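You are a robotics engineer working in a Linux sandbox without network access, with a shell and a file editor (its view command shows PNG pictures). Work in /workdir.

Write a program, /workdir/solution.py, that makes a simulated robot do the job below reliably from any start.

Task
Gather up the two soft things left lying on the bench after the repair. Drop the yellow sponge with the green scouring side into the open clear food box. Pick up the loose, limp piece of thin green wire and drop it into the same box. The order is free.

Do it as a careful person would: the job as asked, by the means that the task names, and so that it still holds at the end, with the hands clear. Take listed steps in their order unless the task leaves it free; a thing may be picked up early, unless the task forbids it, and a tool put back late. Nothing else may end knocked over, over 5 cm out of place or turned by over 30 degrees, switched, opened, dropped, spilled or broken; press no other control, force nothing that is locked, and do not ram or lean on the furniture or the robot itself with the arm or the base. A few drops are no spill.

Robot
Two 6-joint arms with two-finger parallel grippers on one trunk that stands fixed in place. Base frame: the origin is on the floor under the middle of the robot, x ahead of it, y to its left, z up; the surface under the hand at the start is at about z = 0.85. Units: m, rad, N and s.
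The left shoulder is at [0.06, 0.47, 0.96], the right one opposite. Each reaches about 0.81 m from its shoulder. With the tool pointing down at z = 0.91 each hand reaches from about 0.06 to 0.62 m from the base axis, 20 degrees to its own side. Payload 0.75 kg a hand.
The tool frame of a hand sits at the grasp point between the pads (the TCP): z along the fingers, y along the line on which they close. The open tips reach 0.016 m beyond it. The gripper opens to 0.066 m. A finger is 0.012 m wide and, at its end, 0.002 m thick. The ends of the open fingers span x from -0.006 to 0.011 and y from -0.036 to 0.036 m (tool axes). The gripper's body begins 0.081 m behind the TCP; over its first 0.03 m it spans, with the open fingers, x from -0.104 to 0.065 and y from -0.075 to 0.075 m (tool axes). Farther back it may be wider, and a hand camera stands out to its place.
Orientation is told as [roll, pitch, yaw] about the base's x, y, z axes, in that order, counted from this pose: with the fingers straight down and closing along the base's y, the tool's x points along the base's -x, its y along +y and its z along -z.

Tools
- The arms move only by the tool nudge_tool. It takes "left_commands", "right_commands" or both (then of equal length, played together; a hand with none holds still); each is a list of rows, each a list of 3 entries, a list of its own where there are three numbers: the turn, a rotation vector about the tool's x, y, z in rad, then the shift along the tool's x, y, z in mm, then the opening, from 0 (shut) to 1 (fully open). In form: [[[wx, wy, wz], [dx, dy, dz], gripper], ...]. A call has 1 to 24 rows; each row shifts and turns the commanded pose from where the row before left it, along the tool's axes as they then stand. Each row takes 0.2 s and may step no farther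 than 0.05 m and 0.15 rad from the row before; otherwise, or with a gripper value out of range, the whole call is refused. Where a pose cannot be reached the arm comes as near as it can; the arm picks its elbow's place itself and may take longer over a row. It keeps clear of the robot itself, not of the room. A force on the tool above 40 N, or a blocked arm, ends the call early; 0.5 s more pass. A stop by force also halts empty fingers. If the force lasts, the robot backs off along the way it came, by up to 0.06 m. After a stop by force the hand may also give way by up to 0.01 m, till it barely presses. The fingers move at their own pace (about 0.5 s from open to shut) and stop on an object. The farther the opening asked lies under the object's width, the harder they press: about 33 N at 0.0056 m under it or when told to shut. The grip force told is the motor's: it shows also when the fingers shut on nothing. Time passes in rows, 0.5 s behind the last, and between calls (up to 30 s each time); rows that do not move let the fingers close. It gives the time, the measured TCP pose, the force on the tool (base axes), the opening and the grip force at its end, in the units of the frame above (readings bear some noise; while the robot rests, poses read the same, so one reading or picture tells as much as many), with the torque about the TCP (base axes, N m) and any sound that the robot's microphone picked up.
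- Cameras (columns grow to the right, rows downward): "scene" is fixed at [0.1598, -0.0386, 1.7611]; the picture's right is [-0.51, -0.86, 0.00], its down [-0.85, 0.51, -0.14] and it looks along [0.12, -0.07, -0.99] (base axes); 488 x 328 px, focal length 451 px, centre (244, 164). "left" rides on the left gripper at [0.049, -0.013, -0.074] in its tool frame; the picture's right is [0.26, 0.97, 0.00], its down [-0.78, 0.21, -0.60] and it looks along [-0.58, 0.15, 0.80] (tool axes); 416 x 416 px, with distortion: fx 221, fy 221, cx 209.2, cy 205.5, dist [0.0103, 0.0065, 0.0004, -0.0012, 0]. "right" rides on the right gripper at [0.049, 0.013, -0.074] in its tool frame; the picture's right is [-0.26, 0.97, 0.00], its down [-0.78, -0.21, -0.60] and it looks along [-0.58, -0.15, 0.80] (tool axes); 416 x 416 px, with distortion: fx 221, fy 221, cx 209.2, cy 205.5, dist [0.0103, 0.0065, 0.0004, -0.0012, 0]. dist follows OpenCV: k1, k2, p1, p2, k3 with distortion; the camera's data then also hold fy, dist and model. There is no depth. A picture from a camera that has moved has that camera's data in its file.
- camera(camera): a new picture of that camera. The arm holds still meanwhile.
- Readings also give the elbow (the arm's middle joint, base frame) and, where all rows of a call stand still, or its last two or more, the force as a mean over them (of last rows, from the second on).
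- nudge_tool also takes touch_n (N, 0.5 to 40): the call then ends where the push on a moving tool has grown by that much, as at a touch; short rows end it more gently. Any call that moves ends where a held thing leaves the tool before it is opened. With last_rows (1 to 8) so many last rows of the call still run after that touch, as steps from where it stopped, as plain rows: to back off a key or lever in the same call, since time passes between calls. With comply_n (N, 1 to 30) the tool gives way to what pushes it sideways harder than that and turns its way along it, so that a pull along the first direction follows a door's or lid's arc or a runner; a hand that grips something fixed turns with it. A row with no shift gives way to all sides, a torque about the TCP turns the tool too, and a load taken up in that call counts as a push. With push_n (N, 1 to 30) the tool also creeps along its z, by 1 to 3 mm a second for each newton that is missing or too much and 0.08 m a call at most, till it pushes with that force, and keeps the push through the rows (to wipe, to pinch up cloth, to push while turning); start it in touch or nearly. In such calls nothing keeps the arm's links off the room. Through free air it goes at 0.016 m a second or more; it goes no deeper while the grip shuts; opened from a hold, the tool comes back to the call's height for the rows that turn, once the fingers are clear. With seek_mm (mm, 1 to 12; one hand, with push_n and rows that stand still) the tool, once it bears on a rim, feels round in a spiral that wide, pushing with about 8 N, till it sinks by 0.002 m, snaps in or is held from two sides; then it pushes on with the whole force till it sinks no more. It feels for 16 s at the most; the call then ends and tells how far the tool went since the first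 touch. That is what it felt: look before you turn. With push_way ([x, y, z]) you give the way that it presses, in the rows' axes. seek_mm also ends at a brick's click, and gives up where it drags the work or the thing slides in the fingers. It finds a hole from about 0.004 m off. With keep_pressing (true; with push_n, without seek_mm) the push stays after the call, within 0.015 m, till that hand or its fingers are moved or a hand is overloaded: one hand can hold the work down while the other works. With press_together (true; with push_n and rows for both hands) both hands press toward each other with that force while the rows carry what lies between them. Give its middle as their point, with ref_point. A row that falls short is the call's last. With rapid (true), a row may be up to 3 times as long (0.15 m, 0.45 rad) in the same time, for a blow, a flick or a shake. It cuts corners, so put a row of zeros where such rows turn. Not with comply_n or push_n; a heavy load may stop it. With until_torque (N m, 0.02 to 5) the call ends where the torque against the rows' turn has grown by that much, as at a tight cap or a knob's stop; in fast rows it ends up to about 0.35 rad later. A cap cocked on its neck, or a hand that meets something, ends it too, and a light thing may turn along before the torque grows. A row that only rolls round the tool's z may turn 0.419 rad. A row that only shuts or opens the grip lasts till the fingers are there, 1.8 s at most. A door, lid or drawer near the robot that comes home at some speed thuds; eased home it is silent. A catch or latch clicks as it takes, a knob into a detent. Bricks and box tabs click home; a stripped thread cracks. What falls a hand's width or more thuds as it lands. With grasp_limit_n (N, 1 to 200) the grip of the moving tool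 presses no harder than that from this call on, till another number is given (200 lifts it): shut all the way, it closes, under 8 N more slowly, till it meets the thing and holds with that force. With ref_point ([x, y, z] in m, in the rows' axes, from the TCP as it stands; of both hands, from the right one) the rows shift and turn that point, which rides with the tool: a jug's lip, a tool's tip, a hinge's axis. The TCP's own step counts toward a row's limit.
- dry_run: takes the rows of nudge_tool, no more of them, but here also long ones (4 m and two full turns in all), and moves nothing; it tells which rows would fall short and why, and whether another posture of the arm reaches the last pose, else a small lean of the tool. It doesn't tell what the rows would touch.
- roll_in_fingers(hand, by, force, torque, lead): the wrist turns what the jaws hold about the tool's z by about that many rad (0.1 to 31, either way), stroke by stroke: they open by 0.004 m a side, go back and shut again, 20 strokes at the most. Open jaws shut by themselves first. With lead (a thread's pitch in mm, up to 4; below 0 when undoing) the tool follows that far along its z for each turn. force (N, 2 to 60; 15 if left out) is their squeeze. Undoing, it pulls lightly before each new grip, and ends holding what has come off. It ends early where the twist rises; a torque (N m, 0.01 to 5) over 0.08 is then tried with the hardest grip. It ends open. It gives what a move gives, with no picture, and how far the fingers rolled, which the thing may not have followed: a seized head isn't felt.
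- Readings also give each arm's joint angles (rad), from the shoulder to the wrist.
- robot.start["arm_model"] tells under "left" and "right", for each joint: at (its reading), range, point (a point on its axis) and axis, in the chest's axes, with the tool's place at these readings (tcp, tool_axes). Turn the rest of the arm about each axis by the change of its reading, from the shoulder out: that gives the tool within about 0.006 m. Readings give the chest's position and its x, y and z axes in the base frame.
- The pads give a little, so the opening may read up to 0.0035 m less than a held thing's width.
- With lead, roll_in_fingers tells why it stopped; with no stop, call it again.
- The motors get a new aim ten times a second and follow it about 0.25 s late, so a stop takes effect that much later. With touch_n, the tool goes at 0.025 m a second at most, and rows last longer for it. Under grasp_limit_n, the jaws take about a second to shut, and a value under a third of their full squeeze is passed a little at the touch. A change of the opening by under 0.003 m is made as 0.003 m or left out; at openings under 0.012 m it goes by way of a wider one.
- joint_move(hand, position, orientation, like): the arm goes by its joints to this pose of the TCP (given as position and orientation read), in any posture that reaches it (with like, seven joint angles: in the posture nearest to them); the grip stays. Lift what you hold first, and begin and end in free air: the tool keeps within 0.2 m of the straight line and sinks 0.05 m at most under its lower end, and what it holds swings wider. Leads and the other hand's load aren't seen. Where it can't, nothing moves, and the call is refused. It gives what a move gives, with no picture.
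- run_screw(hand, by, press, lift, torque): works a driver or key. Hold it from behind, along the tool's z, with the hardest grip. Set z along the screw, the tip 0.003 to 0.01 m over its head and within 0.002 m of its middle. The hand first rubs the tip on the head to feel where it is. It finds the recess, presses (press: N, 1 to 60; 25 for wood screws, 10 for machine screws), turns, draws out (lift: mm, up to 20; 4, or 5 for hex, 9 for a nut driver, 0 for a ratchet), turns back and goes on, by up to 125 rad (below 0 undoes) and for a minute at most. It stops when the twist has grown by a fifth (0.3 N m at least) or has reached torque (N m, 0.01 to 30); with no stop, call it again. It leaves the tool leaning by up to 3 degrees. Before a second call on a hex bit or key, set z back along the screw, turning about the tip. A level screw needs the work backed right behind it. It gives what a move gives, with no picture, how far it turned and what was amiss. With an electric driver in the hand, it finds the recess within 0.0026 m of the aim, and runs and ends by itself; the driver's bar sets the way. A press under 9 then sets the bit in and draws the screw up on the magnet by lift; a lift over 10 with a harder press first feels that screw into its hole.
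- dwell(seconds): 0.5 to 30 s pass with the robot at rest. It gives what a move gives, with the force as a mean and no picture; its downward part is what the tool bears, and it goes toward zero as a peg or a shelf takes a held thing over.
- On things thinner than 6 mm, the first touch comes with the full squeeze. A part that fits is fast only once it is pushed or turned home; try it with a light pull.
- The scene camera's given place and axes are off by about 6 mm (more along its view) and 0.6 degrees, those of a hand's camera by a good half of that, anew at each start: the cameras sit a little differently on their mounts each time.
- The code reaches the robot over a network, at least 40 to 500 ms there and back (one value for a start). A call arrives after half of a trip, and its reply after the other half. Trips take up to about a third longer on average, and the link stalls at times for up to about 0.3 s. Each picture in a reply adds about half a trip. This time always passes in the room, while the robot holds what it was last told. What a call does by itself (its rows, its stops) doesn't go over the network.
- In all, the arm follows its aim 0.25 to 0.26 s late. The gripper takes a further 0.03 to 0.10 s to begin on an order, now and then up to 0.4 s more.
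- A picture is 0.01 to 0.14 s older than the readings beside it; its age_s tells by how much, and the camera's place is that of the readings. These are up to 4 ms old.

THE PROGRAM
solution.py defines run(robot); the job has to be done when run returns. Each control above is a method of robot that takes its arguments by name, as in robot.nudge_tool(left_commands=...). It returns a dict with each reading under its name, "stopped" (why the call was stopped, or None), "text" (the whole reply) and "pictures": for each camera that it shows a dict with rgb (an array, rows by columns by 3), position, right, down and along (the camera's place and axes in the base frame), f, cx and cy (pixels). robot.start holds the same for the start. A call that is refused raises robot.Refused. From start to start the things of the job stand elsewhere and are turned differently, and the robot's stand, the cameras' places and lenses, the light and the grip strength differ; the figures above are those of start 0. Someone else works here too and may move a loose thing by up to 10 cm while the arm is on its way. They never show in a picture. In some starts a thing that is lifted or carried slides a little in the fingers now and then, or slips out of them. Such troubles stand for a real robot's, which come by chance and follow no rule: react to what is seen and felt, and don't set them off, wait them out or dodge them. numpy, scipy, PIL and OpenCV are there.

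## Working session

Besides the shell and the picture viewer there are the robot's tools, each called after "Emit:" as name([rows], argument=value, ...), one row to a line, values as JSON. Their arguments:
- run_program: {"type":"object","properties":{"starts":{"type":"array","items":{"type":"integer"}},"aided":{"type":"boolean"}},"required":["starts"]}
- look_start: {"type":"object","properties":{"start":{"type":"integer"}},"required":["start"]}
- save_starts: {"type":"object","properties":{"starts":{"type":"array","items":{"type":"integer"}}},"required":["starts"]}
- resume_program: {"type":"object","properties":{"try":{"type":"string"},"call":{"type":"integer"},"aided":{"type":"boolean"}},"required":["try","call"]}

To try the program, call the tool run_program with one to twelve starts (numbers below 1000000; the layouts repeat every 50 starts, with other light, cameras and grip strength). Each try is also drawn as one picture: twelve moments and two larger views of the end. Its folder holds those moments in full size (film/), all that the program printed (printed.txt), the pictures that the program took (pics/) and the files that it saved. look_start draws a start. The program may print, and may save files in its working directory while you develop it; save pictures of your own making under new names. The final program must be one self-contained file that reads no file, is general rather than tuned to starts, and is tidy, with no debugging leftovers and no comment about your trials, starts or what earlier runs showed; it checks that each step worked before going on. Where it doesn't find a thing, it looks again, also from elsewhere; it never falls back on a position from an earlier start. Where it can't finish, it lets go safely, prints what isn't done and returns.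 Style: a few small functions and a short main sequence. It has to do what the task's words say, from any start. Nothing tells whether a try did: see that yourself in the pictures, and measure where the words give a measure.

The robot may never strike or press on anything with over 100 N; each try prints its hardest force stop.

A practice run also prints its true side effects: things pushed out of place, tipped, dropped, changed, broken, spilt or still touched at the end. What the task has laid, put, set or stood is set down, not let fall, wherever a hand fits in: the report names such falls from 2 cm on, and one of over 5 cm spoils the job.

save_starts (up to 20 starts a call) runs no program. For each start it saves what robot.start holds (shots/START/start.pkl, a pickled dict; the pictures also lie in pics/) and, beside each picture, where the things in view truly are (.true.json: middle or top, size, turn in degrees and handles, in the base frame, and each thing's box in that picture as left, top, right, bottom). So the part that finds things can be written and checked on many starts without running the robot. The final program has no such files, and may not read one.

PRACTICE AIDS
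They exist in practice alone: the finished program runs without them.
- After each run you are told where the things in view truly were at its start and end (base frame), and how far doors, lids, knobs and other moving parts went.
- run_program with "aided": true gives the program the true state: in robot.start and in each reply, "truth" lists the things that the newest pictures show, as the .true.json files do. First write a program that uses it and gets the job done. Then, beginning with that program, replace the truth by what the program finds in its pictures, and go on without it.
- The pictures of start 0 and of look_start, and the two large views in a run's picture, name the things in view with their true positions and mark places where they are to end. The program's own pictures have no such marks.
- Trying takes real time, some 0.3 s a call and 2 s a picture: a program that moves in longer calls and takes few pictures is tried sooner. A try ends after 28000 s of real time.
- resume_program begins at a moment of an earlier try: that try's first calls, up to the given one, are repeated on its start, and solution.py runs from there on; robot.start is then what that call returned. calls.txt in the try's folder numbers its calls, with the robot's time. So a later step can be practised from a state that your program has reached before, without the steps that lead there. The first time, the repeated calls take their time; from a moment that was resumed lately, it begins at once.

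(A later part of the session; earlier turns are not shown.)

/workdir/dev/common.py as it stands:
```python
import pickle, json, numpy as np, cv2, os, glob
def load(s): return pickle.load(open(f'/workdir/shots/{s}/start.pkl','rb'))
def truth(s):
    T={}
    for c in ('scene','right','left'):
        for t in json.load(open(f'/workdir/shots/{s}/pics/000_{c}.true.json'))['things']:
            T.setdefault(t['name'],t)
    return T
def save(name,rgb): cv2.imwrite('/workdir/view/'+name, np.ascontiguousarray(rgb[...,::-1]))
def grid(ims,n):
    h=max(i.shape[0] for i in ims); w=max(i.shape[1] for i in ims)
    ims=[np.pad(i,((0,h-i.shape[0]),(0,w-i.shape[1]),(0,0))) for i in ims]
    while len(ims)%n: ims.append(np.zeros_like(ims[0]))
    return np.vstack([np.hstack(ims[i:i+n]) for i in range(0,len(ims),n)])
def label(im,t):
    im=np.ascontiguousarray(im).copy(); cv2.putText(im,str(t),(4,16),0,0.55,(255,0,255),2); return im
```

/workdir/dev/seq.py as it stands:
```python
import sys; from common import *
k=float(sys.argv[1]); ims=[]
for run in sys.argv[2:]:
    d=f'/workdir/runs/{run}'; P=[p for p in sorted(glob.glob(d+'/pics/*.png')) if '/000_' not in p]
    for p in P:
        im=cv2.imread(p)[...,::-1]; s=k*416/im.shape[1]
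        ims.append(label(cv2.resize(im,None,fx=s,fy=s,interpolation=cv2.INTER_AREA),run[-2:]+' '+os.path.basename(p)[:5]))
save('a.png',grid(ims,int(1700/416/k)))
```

View /workdir/view/a.png

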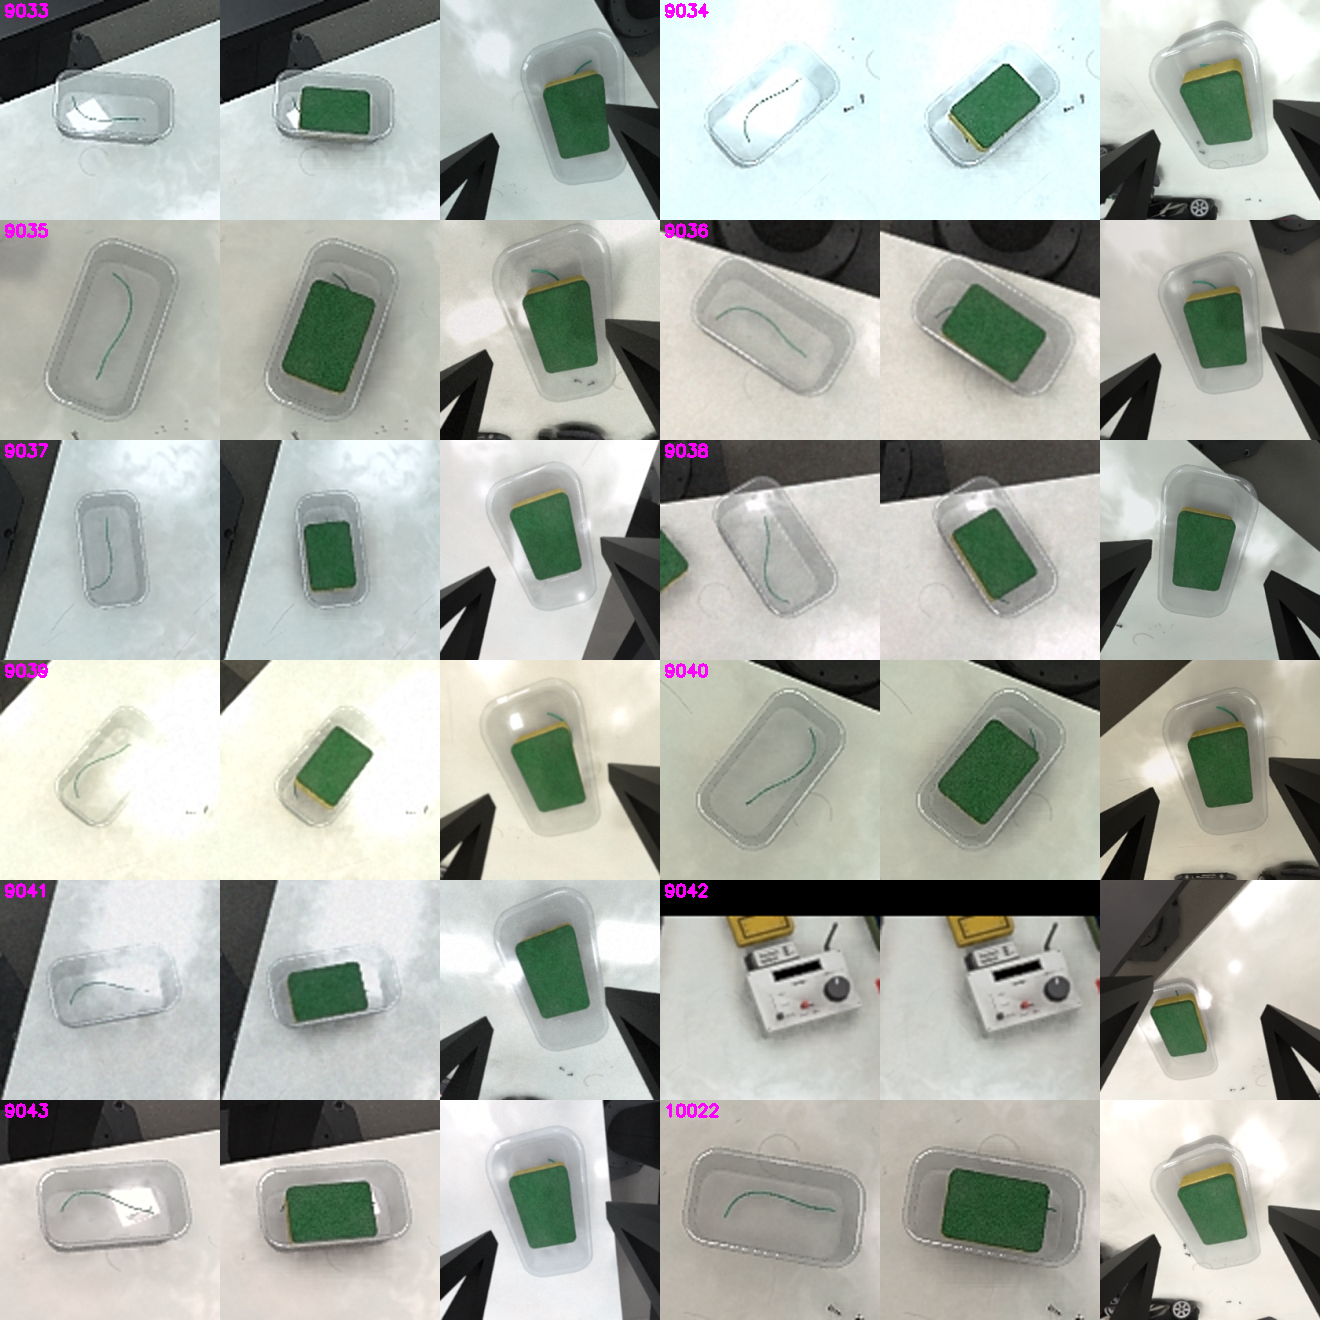

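```bash
cd /workdir/dev; python3 seq.py 0.36 106_start9042; ls ../runs/106_start9042/pics/*.png | wc -l
```

```text
63
```

View /workdir/view/a.png

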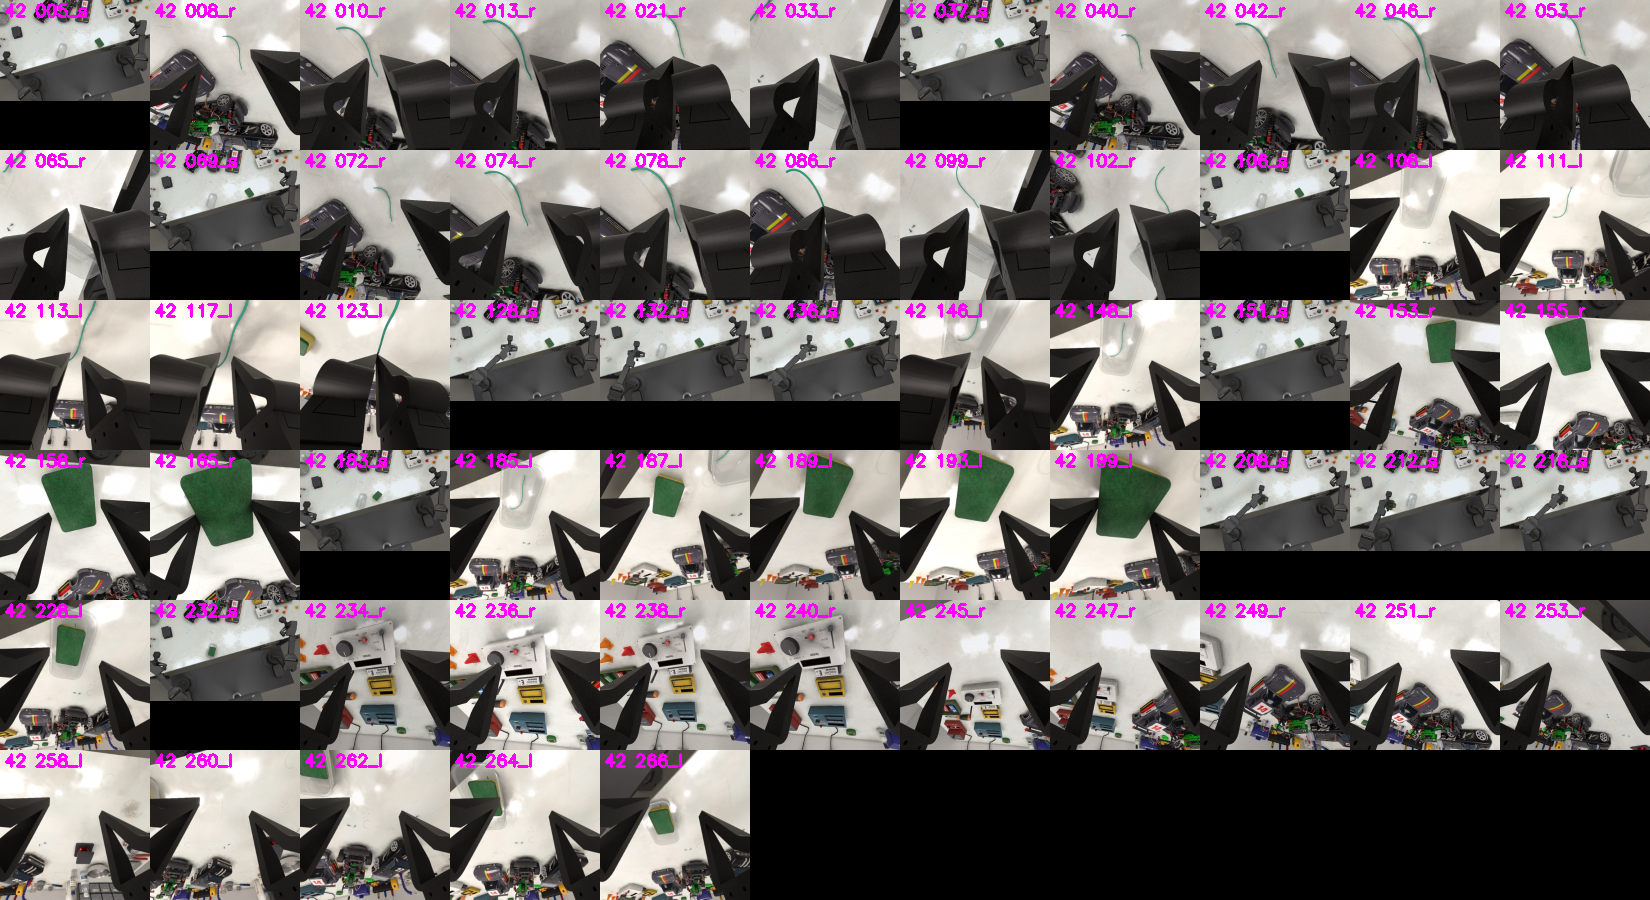

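```bash
cd /workdir/dev; python3 - <<'E'
from common import *
d='/workdir/runs/106_start9042/pics/'
save('a.png',grid([label(cv2.imread(d+n+'.png')[:300,:,::-1],n) for n in ['013_right','021_right','046_right','053_right','078_right','086_right']],3))
E
```

```text
(no output)
```

View /workdir/view/a.png

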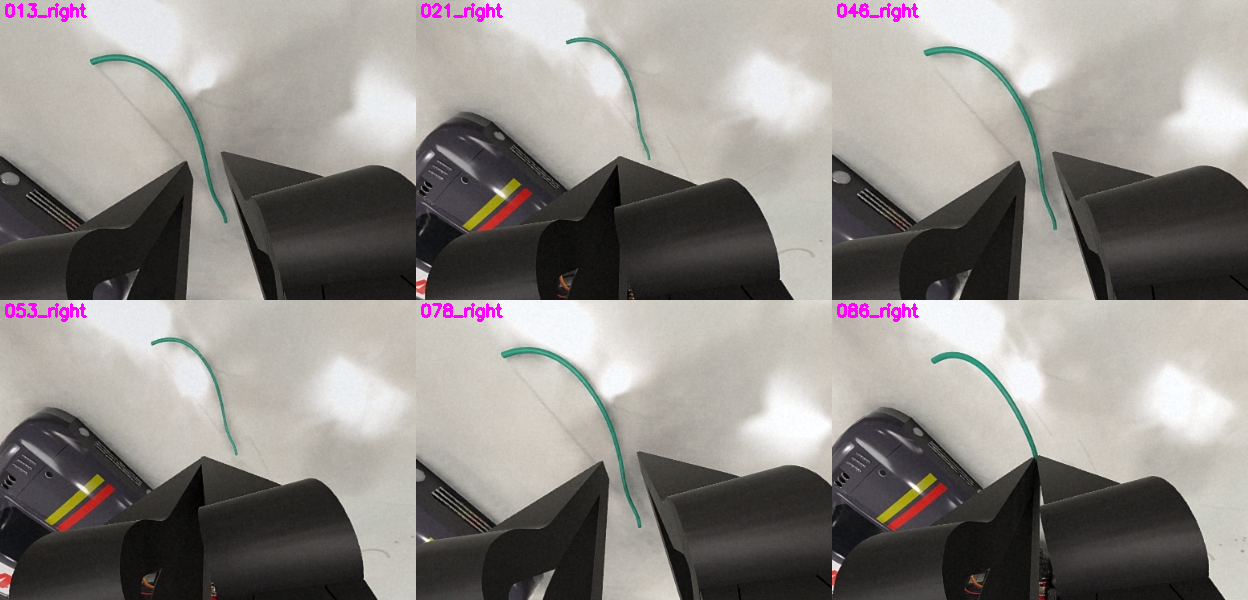

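Emit:
run_program(starts=[9044,9045,9046,9047,10003,10007,10012,10019,10025,10030,10042,11016])

```text
start 9044: the program ran to its end; ended at 146 s after 83 calls; force stops 0; side effects: none; picture: runs/107_start9044/film.png
truly, at the start (base frame, m): sponge middle [0.438, -0.343, 0.866]; food box middle [0.428, -0.003, 0.88], turned 82.0 degrees; green wire middle [0.463, -0.168, 0.851]; front left wheel middle [0.637, -0.102, 0.88], turned to -0.0 degrees (shut 0.0, open 360.0)
truly, at the end (base frame, m): sponge middle [0.43, 0.008, 0.883]; food box middle [0.428, -0.003, 0.88], turned 82.0 degrees; throttle slider middle [0.537, -0.542, 0.892], slid to -0.0 (shut 0.0, open 0.04); transmitter power switch middle [0.545, -0.588, 0.892], slid to 0.0 (shut 0.0, open 0.012); steering wheel middle [0.557, -0.65, 0.894], turned to 45.0 degrees (shut 0.0, open 90.0); radio transmitter middle [0.596, -0.6, 0.893], turned -90.0 degrees; spare shock absorber middle [0.554, 0.688, 0.856], turned -78.0 degrees; marker cone middle [0.555, -0.755, 0.871], turned -90.0 degrees
truly, parts that move: front left wheel turns from 0 (shut) to 360 (open) degrees: -0 at the start, -0 to -0 on the way, -0 at the end; throttle slider slides from 0 (shut) to 40 (open) mm: -0 at the start, -0 to -0 on the way, -0 at the end; suspension arm turns from 0 (shut) to 7 (open) degrees: -0 at the start, -0 to -0 on the way, -0 at the end; servo lead turns from 0 (shut) to 50 (open) degrees: 0 at the start, 0 to 0 on the way, 0 at the end; servo lead turns from 0 (shut) to 50 (open) degrees: -0 at the start, -0 to -0 on the way, -0 at the end; steering knuckle turns from 0 (shut) to 16 (open) degrees: 0 at the start, 0 to 0 on the way, 0 at the end; front right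 wheel turns from 0 (shut) to 360 (open) degrees: 0 at the start, 0 to 0 on the way, 0 at the end; pickup wheel turns from 0 (shut) to 360 (open) degrees: -0 at the start, -0 to -0 on the way, -0 at the end

start 9045: the program ran to its end; ended at 112 s after 87 calls; force stops 0; side effects: none; picture: runs/107_start9045/film.png
truly, at the start (base frame, m): sponge middle [0.366, -0.238, 0.866]; food box middle [0.367, -0.017, 0.88], turned -173.0 degrees; green wire middle [0.513, -0.118, 0.851]
truly, at the end (base frame, m): sponge middle [0.371, -0.017, 0.872]; food box middle [0.367, -0.017, 0.88], turned -173.0 degrees; throttle slider middle [0.587, -0.492, 0.892], slid to -0.0 (shut 0.0, open 0.04); transmitter power switch middle [0.595, -0.538, 0.892], slid to 0.0 (shut 0.0, open 0.012); steering wheel middle [0.607, -0.6, 0.894], turned to 45.0 degrees (shut 0.0, open 90.0)
truly, parts that move: steering wheel turns from 0 (shut) to 90 (open) degrees: 45 at the start, 45 to 45 on the way, 45 at the end; front left wheel turns from 0 (shut) to 360 (open) degrees: -0 at the start, -0 to -0 on the way, -0 at the end; suspension arm turns from 0 (shut) to 7 (open) degrees: -0 at the start, -0 to -0 on the way, -0 at the end; servo lead turns from 0 (shut) to 50 (open) degrees: -0 at the start, -0 to -0 on the way, -0 at the end; servo lead turns from 0 (shut) to 50 (open) degrees: -0 at the start, -0 to -0 on the way, -0 at the end; servo lead turns from 0 (shut) to 50 (open) degrees: 0 at the start, 0 to 0 on the way, 0 at the end; suspension arm turns from 0 (shut) to 7 (open) degrees: -0 at the start, -0 to -0 on the way, -0 at the end; steering knuckle turns from 0 (shut) to 16 (open) degrees: 0 at the start, 0 to 0 on the way,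 0 at the end

start 9046: the program ran to its end; ended at 108 s after 90 calls; force stops 0; side effects: none; picture: runs/107_start9046/film.png
truly, at the start (base frame, m): sponge middle [0.472, -0.326, 0.866]; food box middle [0.435, -0.056, 0.88], turned -155.0 degrees; green wire middle [0.563, -0.168, 0.851]
truly, at the end (base frame, m): sponge middle [0.439, -0.055, 0.872]; food box middle [0.435, -0.056, 0.88], turned -155.0 degrees
truly, parts that move: front left wheel turns from 0 (shut) to 360 (open) degrees: -0 at the start, -0 to -0 on the way, -0 at the end; suspension arm turns from 0 (shut) to 7 (open) degrees: -0 at the start, -0 to -0 on the way, -0 at the end; servo lead turns from 0 (shut) to 50 (open) degrees: -0 at the start, -0 to -0 on the way, -0 at the end; servo lead turns from 0 (shut) to 50 (open) degrees: 0 at the start, 0 to 0 on the way, 0 at the end; steering knuckle turns from 0 (shut) to 16 (open) degrees: 0 at the start, 0 to 0 on the way, 0 at the end; front right wheel turns from 0 (shut) to 360 (open) degrees: 0 at the start, 0 to 0 on the way, 0 at the end; servo lead turns from 0 (shut) to 50 (open) degrees: -0 at the start, -0 to -0 on the way, -0 at the end; suspension arm turns from 0 (shut) to 7 (open) degrees: -0 at the start, -0 to -0 on the way, -0 at the end

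start 9047: the program ran to its end; ended at 95 s after 79 calls; force stops 0; side effects: none; picture: runs/107_start9047/film.png
truly, at the start (base frame, m): sponge middle [0.439, -0.24, 0.866]; food box middle [0.395, -0.022, 0.88], turned 84.0 degrees; green wire middle [0.513, -0.168, 0.851]
truly, at the end (base frame, m): sponge middle [0.394, -0.02, 0.872]; food box middle [0.395, -0.022, 0.88], turned 84.0 degrees; throttle slider middle [0.587, -0.542, 0.892], slid to -0.0 (shut 0.0, open 0.04); transmitter power switch middle [0.595, -0.588, 0.892], slid to 0.0 (shut 0.0, open 0.012); steering wheel middle [0.607, -0.65, 0.894], turned to 45.0 degrees (shut 0.0, open 90.0)
truly, parts that move: transmitter power switch slides from 0 (shut) to 12 (open) mm: 0 at the start, 0 to 0 on the way, 0 at the end; steering wheel turns from 0 (shut) to 90 (open) degrees: 45 at the start, 45 to 45 on the way, 45 at the end; front left wheel turns from 0 (shut) to 360 (open) degrees: -0 at the start, -0 to -0 on the way, -0 at the end; suspension arm turns from 0 (shut) to 7 (open) degrees: -0 at the start, -0 to -0 on the way, -0 at the end; servo lead turns from 0 (shut) to 50 (open) degrees: -0 at the start, -0 to -0 on the way, -0 at the end; servo lead turns from 0 (shut) to 50 (open) degrees: 0 at the start, 0 to 0 on the way, 0 at the end; steering knuckle turns from 0 (shut) to 16 (open) degrees: 0 at the start, 0 to 0 on the way, 0 at the end; front right wheel turns from 0 (shut) to 360 (open) degrees: 0 at the start, 0 to 0 on the way, 0 at the end

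start 10003: the program ran to its end; ended at 113 s after 75 calls; force stops 0; side effects: none; picture: runs/107_start10003/film.png
truly, at the start (base frame, m): sponge middle [0.478, -0.358, 0.866]; food box middle [0.436, -0.038, 0.88], turned 5.0 degrees; green wire middle [0.513, -0.168, 0.851]
truly, at the end (base frame, m): sponge middle [0.442, -0.039, 0.871]; food box middle [0.436, -0.038, 0.88], turned 5.0 degrees; throttle slider middle [0.587, -0.542, 0.892], slid to -0.0 (shut 0.0, open 0.04); transmitter power switch middle [0.595, -0.588, 0.892], slid to 0.0 (shut 0.0, open 0.012); steering wheel middle [0.607, -0.65, 0.894], turned to 45.0 degrees (shut 0.0, open 90.0)
truly, parts that move: throttle slider slides from 0 (shut) to 40 (open) mm: -0 at the start, -0 to -0 on the way, -0 at the end; front left wheel turns from 0 (shut) to 360 (open) degrees: -0 at the start, -0 to -0 on the way, -0 at the end; suspension arm turns from 0 (shut) to 7 (open) degrees: -0 at the start, -0 to -0 on the way, -0 at the end; servo lead turns from 0 (shut) to 50 (open) degrees: -0 at the start, -0 to -0 on the way, -0 at the end; steering knuckle turns from 0 (shut) to 16 (open) degrees: 0 at the start, 0 to 0 on the way, 0 at the end; front right wheel turns from 0 (shut) to 360 (open) degrees: 0 at the start, 0 to 0 on the way, 0 at the end; pickup wheel turns from 0 (shut) to 360 (open) degrees: -0 at the start, -0 to -0 on the way, -0 at the end; servo lead turns from 0 (shut) to 50 (open) degrees: -0 at the start, -0 to -0 on the way, -0 at the end

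start 10007: the program ran to its end; ended at 96 s after 76 calls; force stops 0; side effects: none; picture: runs/107_start10007/film.png
truly, at the start (base frame, m): sponge middle [0.471, -0.352, 0.866]; food box middle [0.443, -0.02, 0.88], turned 74.0 degrees; green wire middle [0.563, -0.218, 0.851]
truly, at the end (base frame, m): sponge middle [0.445, -0.011, 0.871]; food box middle [0.443, -0.02, 0.88], turned 74.0 degrees; throttle slider middle [0.637, -0.592, 0.892], slid to -0.0 (shut 0.0, open 0.04)
truly, parts that move: front left wheel turns from 0 (shut) to 360 (open) degrees: -0 at the start, -0 to -0 on the way, -0 at the end; suspension arm turns from 0 (shut) to 7 (open) degrees: -0 at the start, -0 to -0 on the way, -0 at the end; servo lead turns from 0 (shut) to 50 (open) degrees: -0 at the start, -0 to -0 on the way, -0 at the end; suspension arm turns from 0 (shut) to 7 (open) degrees: -0 at the start, -0 to -0 on the way, -0 at the end; steering knuckle turns from 0 (shut) to 16 (open) degrees: 0 at the start, 0 to 0 on the way, 0 at the end; front right wheel turns from 0 (shut) to 360 (open) degrees: 0 at the start, 0 to 0 on the way, 0 at the end; pickup wheel turns from 0 (shut) to 360 (open) degrees: -0 at the start, -0 to -0 on the way, -0 at the end; battery strap turns from 180 (shut) to 0 (open) degrees: -0 at the start, -0 to -0 on the way, -0 at the end

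start 10012: the program ran to its end; ended at 99 s after 81 calls; force stops 0; side effects: none; picture: runs/107_start10012/film.png
truly, at the start (base frame, m): sponge middle [0.448, -0.282, 0.866]; food box middle [0.351, -0.019, 0.88], turned -124.0 degrees; green wire middle [0.463, -0.168, 0.851]; front left wheel middle [0.637, -0.102, 0.88], turned to -0.0 degrees (shut 0.0, open 360.0); suspension arm middle [0.664, -0.079, 0.874], turned to -0.0 degrees (shut 0.0, open 7.0); servo lead middle [0.685, -0.155, 0.888], turned to 0.0 degrees (shut 0.0, open 50.0); servo lead middle [0.67, -0.163, 0.861], turned to -0.0 degrees (shut 0.0, open 50.0)
truly, at the end (base frame, m): sponge middle [0.353, -0.016, 0.872]; food box middle [0.351, -0.019, 0.88], turned -124.0 degrees; throttle slider middle [0.537, -0.542, 0.892], slid to -0.0 (shut 0.0, open 0.04); transmitter power switch middle [0.545, -0.588, 0.892], slid to 0.0 (shut 0.0, open 0.012); steering wheel middle [0.557, -0.65, 0.894], turned to 45.0 degrees (shut 0.0, open 90.0); radio transmitter middle [0.596, -0.6, 0.893], turned -90.0 degrees; spare shock absorber middle [0.555, 0.687, 0.856], turned -78.0 degrees; spare wheel middle [0.515, 0.785, 0.863], turned -50.0 degrees; marker cone middle [0.555, -0.755, 0.871], turned -90.0 degrees
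truly, parts that move: front left wheel turns from 0 (shut) to 360 (open) degrees: -0 at the start, -0 to -0 on the way, -0 at the end; suspension arm turns from 0 (shut) to 7 (open) degrees: -0 at the start, -0 to -0 on the way, -0 at the end; servo lead turns from 0 (shut) to 50 (open) degrees: 0 at the start, 0 to 0 on the way, 0 at the end; servo lead turns from 0 (shut) to 50 (open) degrees: -0 at the start, -0 to -0 on the way, -0 at the end; suspension arm turns from 0 (shut) to 7 (open) degrees: -0 at the start, -0 to -0 on the way, -0 at the end; suspension arm turns from 0 (shut) to 7 (open) degrees: -0 at the start, -0 to -0 on the way, -0 at the end; steering knuckle turns from 0 (shut) to 16 (open) degrees: 0 at the start, 0 to 0 on the way, 0 at the end; front right wheel turns from 0 (shut) to 360 (open) degrees: 0 at the start, 0 to 0 on the way, 0 at the end

start 10019: the program ran to its end; ended at 180 s after 142 calls; force stops 0; side effects: none; picture: runs/107_start10019/film.png
truly, at the start (base frame, m): sponge middle [0.43, -0.369, 0.866]; food box middle [0.432, 0.081, 0.88], turned -24.0 degrees; green wire middle [0.513, -0.168, 0.851]
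truly, at the end (base frame, m): sponge middle [0.435, 0.08, 0.872]; food box middle [0.432, 0.081, 0.88], turned -24.0 degrees; green wire middle [0.439, 0.083, 0.855]; throttle slider middle [0.587, -0.542, 0.892], slid to -0.0 (shut 0.0, open 0.04); transmitter power switch middle [0.595, -0.588, 0.892], slid to 0.0 (shut 0.0, open 0.012); steering wheel middle [0.607, -0.65, 0.894], turned to 45.0 degrees (shut 0.0, open 90.0)
truly, parts that move: front left wheel turns from 0 (shut) to 360 (open) degrees: -0 at the start, -0 to -0 on the way, -0 at the end; servo lead turns from 0 (shut) to 50 (open) degrees: -0 at the start, -0 to -0 on the way, -0 at the end; servo lead turns from 0 (shut) to 50 (open) degrees: 0 at the start, 0 to 0 on the way, 0 at the end; suspension arm turns from 0 (shut) to 7 (open) degrees: -0 at the start, -0 to -0 on the way, -0 at the end; suspension arm turns from 0 (shut) to 7 (open) degrees: -0 at the start, -0 to -0 on the way, -0 at the end; steering knuckle turns from 0 (shut) to 16 (open) degrees: 0 at the start, 0 to 0 on the way, 0 at the end; motor fan turns from 0 (shut) to 360 (open) degrees: -0 at the start, -0 to -0 on the way, -0 at the end; rear left wheel turns from 0 (shut) to 360 (open) degrees: -0 at the start, -0 to -0 on the way, -0 at the end

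start 10025: the program ran to its end; ended at 112 s after 89 calls; force stops 0; side effects: none; picture: runs/107_start10025/film.png
truly, at the start (base frame, m): sponge middle [0.392, -0.321, 0.866]; food box middle [0.514, 0.012, 0.88], turned -179.0 degrees; green wire middle [0.563, -0.168, 0.851]
truly, at the end (base frame, m): sponge middle [0.52, 0.013, 0.879]; food box middle [0.515, 0.014, 0.88], turned -179.0 degrees; throttle slider middle [0.637, -0.542, 0.892], slid to -0.0 (shut 0.0, open 0.04)
truly, parts that move: front left wheel turns from 0 (shut) to 360 (open) degrees: -0 at the start, -0 to -0 on the way, -0 at the end; suspension arm turns from 0 (shut) to 7 (open) degrees: -0 at the start, -0 to -0 on the way, -0 at the end; servo lead turns from 0 (shut) to 50 (open) degrees: -0 at the start, -0 to -0 on the way, -0 at the end; steering knuckle turns from 0 (shut) to 16 (open) degrees: 0 at the start, 0 to 0 on the way, 0 at the end; front right wheel turns from 0 (shut) to 360 (open) degrees: 0 at the start, 0 to 0 on the way, 0 at the end; pickup wheel turns from 0 (shut) to 360 (open) degrees: -0 at the start, -0 to -0 on the way, -0 at the end; pickup wheel turns from 0 (shut) to 360 (open) degrees: -0 at the start, -0 to -0 on the way, -0 at the end; servo lead turns from 0 (shut) to 50 (open) degrees: -0 at the start, -0 to -0 on the way, -0 at the end

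start 10030: the program ran to its end; ended at 132 s after 97 calls; force stops 0; side effects: none; picture: runs/107_start10030/film.png
truly, at the start (base frame, m): sponge middle [0.48, -0.333, 0.866]; food box middle [0.485, -0.004, 0.88], turned 11.0 degrees; green wire middle [0.563, -0.118, 0.851]
truly, at the end (base frame, m): sponge middle [0.494, -0.003, 0.872]; food box middle [0.485, -0.004, 0.88], turned 11.0 degrees
truly, parts that move: front left wheel turns from 0 (shut) to 360 (open) degrees: -0 at the start, -0 to -0 on the way, -0 at the end; suspension arm turns from 0 (shut) to 7 (open) degrees: -0 at the start, -0 to -0 on the way, -0 at the end; servo lead turns from 0 (shut) to 50 (open) degrees: -0 at the start, -0 to -0 on the way, -0 at the end; suspension arm turns from 0 (shut) to 7 (open) degrees: -0 at the start, -0 to -0 on the way, -0 at the end; steering knuckle turns from 0 (shut) to 16 (open) degrees: 0 at the start, 0 to 0 on the way, 0 at the end; front right wheel turns from 0 (shut) to 360 (open) degrees: 0 at the start, 0 to 0 on the way, 0 at the end; servo lead turns from 0 (shut) to 50 (open) degrees: -0 at the start, -0 to -0 on the way, -0 at the end; servo lead turns from 0 (shut) to 50 (open) degrees: 0 at the start, 0 to 0 on the way, 0 at the end
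Starting over: the fingers missed the wire

start 10042: the program ran to its end; ended at 166 s after 133 calls; force stops 0; side effects: none; picture: runs/107_start10042/film.png
truly, at the start (base frame, m): sponge middle [0.284, -0.285, 0.866]; food box middle [0.302, 0.12, 0.88], turned 149.0 degrees; throttle slider middle [0.537, -0.492, 0.892], slid to -0.0 (shut 0.0, open 0.04); transmitter power switch middle [0.545, -0.538, 0.892], slid to 0.0 (shut 0.0, open 0.012); steering wheel middle [0.557, -0.6, 0.894], turned to 45.0 degrees (shut 0.0, open 90.0); radio transmitter middle [0.596, -0.55, 0.893], turned -90.0 degrees; pickup wheel middle [0.693, 0.206, 0.878], turned to -0.0 degrees (shut 0.0, open 360.0)
truly, at the end (base frame, m): sponge middle [0.304, 0.119, 0.873]; food box middle [0.302, 0.12, 0.88], turned 149.0 degrees; green wire middle [0.279, 0.126, 0.858]; throttle slider middle [0.537, -0.492, 0.892], slid to -0.0 (shut 0.0, open 0.04); transmitter power switch middle [0.545, -0.538, 0.892], slid to 0.0 (shut 0.0, open 0.012); steering wheel middle [0.557, -0.6, 0.894], turned to 45.0 degrees (shut 0.0, open 90.0); radio transmitter middle [0.596, -0.55, 0.893], turned -90.0 degrees; marker cone middle [0.555, -0.705, 0.871], turned -90.0 degrees; marker cone middle [0.515, -0.775, 0.871], turned -67.0 degrees
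truly, parts that move: throttle slider slides from 0 (shut) to 40 (open) mm: -0 at the start, -0 to -0 on the way, -0 at the end; transmitter power switch slides from 0 (shut) to 12 (open) mm: 0 at the start, 0 to 0 on the way, 0 at the end; steering wheel turns from 0 (shut) to 90 (open) degrees: 45 at the start, 45 to 45 on the way, 45 at the end; pickup wheel turns from 0 (shut) to 360 (open) degrees: -0 at the start, -0 to -0 on the way, -0 at the end; front left wheel turns from 0 (shut) to 360 (open) degrees: -0 at the start, -0 to -0 on the way, -0 at the end; suspension arm turns from 0 (shut) to 7 (open) degrees: -0 at the start, -0 to -0 on the way, -0 at the end; suspension arm turns from 0 (shut) to 7 (open) degrees: -0 at the start, -0 to -0 on the way, -0 at the end; motor fan turns from 0 (shut) to 360 (open) degrees: -0 at the start, -0 to -0 on the way, -0 at the end

start 11016: the program ran to its end; ended at 107 s after 77 calls; force stops 0; side effects: none; picture: runs/107_start11016/film.png
truly, at the start (base frame, m): sponge middle [0.562, -0.335, 0.866]; food box middle [0.518, 0.024, 0.88], turned -172.0 degrees; green wire middle [0.563, -0.218, 0.851]
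truly, at the end (base frame, m): sponge middle [0.527, 0.025, 0.871]; food box middle [0.518, 0.024, 0.88], turned -172.0 degrees
truly, parts that move: front left wheel turns from 0 (shut) to 360 (open) degrees: -0 at the start, -0 to -0 on the way, -0 at the end; suspension arm turns from 0 (shut) to 7 (open) degrees: -0 at the start, -0 to -0 on the way, -0 at the end; pickup wheel turns from 0 (shut) to 360 (open) degrees: -0 at the start, -0 to -0 on the way, -0 at the end; steering knuckle turns from 0 (shut) to 16 (open) degrees: 0 at the start, 0 to 0 on the way, 0 at the end; front right wheel turns from 0 (shut) to 360 (open) degrees: 0 at the start, 0 to 0 on the way, 0 at the end; servo lead turns from 0 (shut) to 50 (open) degrees: -0 at the start, -0 to -0 on the way, 0 at the end; suspension arm turns from 0 (shut) to 7 (open) degrees: -0 at the start, -0 to -0 on the way, -0 at the end; battery strap turns from 180 (shut) to 0 (open) degrees: -0 at the start, -0 to -0 on the way, -0 at the end
```

```bash
cd /workdir/dev; python3 chk.py 107; cmp /workdir/solution.py solution_106.py && echo same; wc /workdir/solution.py
```

```text
107_start9044 7 scene pics 
107_start9045 7 scene pics 
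107_start9046 7 scene pics 
107_start9047 5 scene pics 
107_start10003 5 scene pics 
107_start10007 5 scene pics 
107_start10012 5 scene pics 
107_start10019 7 scene pics 
107_start10025 5 scene pics 
107_start10030 6 scene pics the fingers missed the wire
107_start10042 7 scene pics 
107_start11016 5 scene pics 
same
 1036  5679 47563 /workdir/solution.py
```

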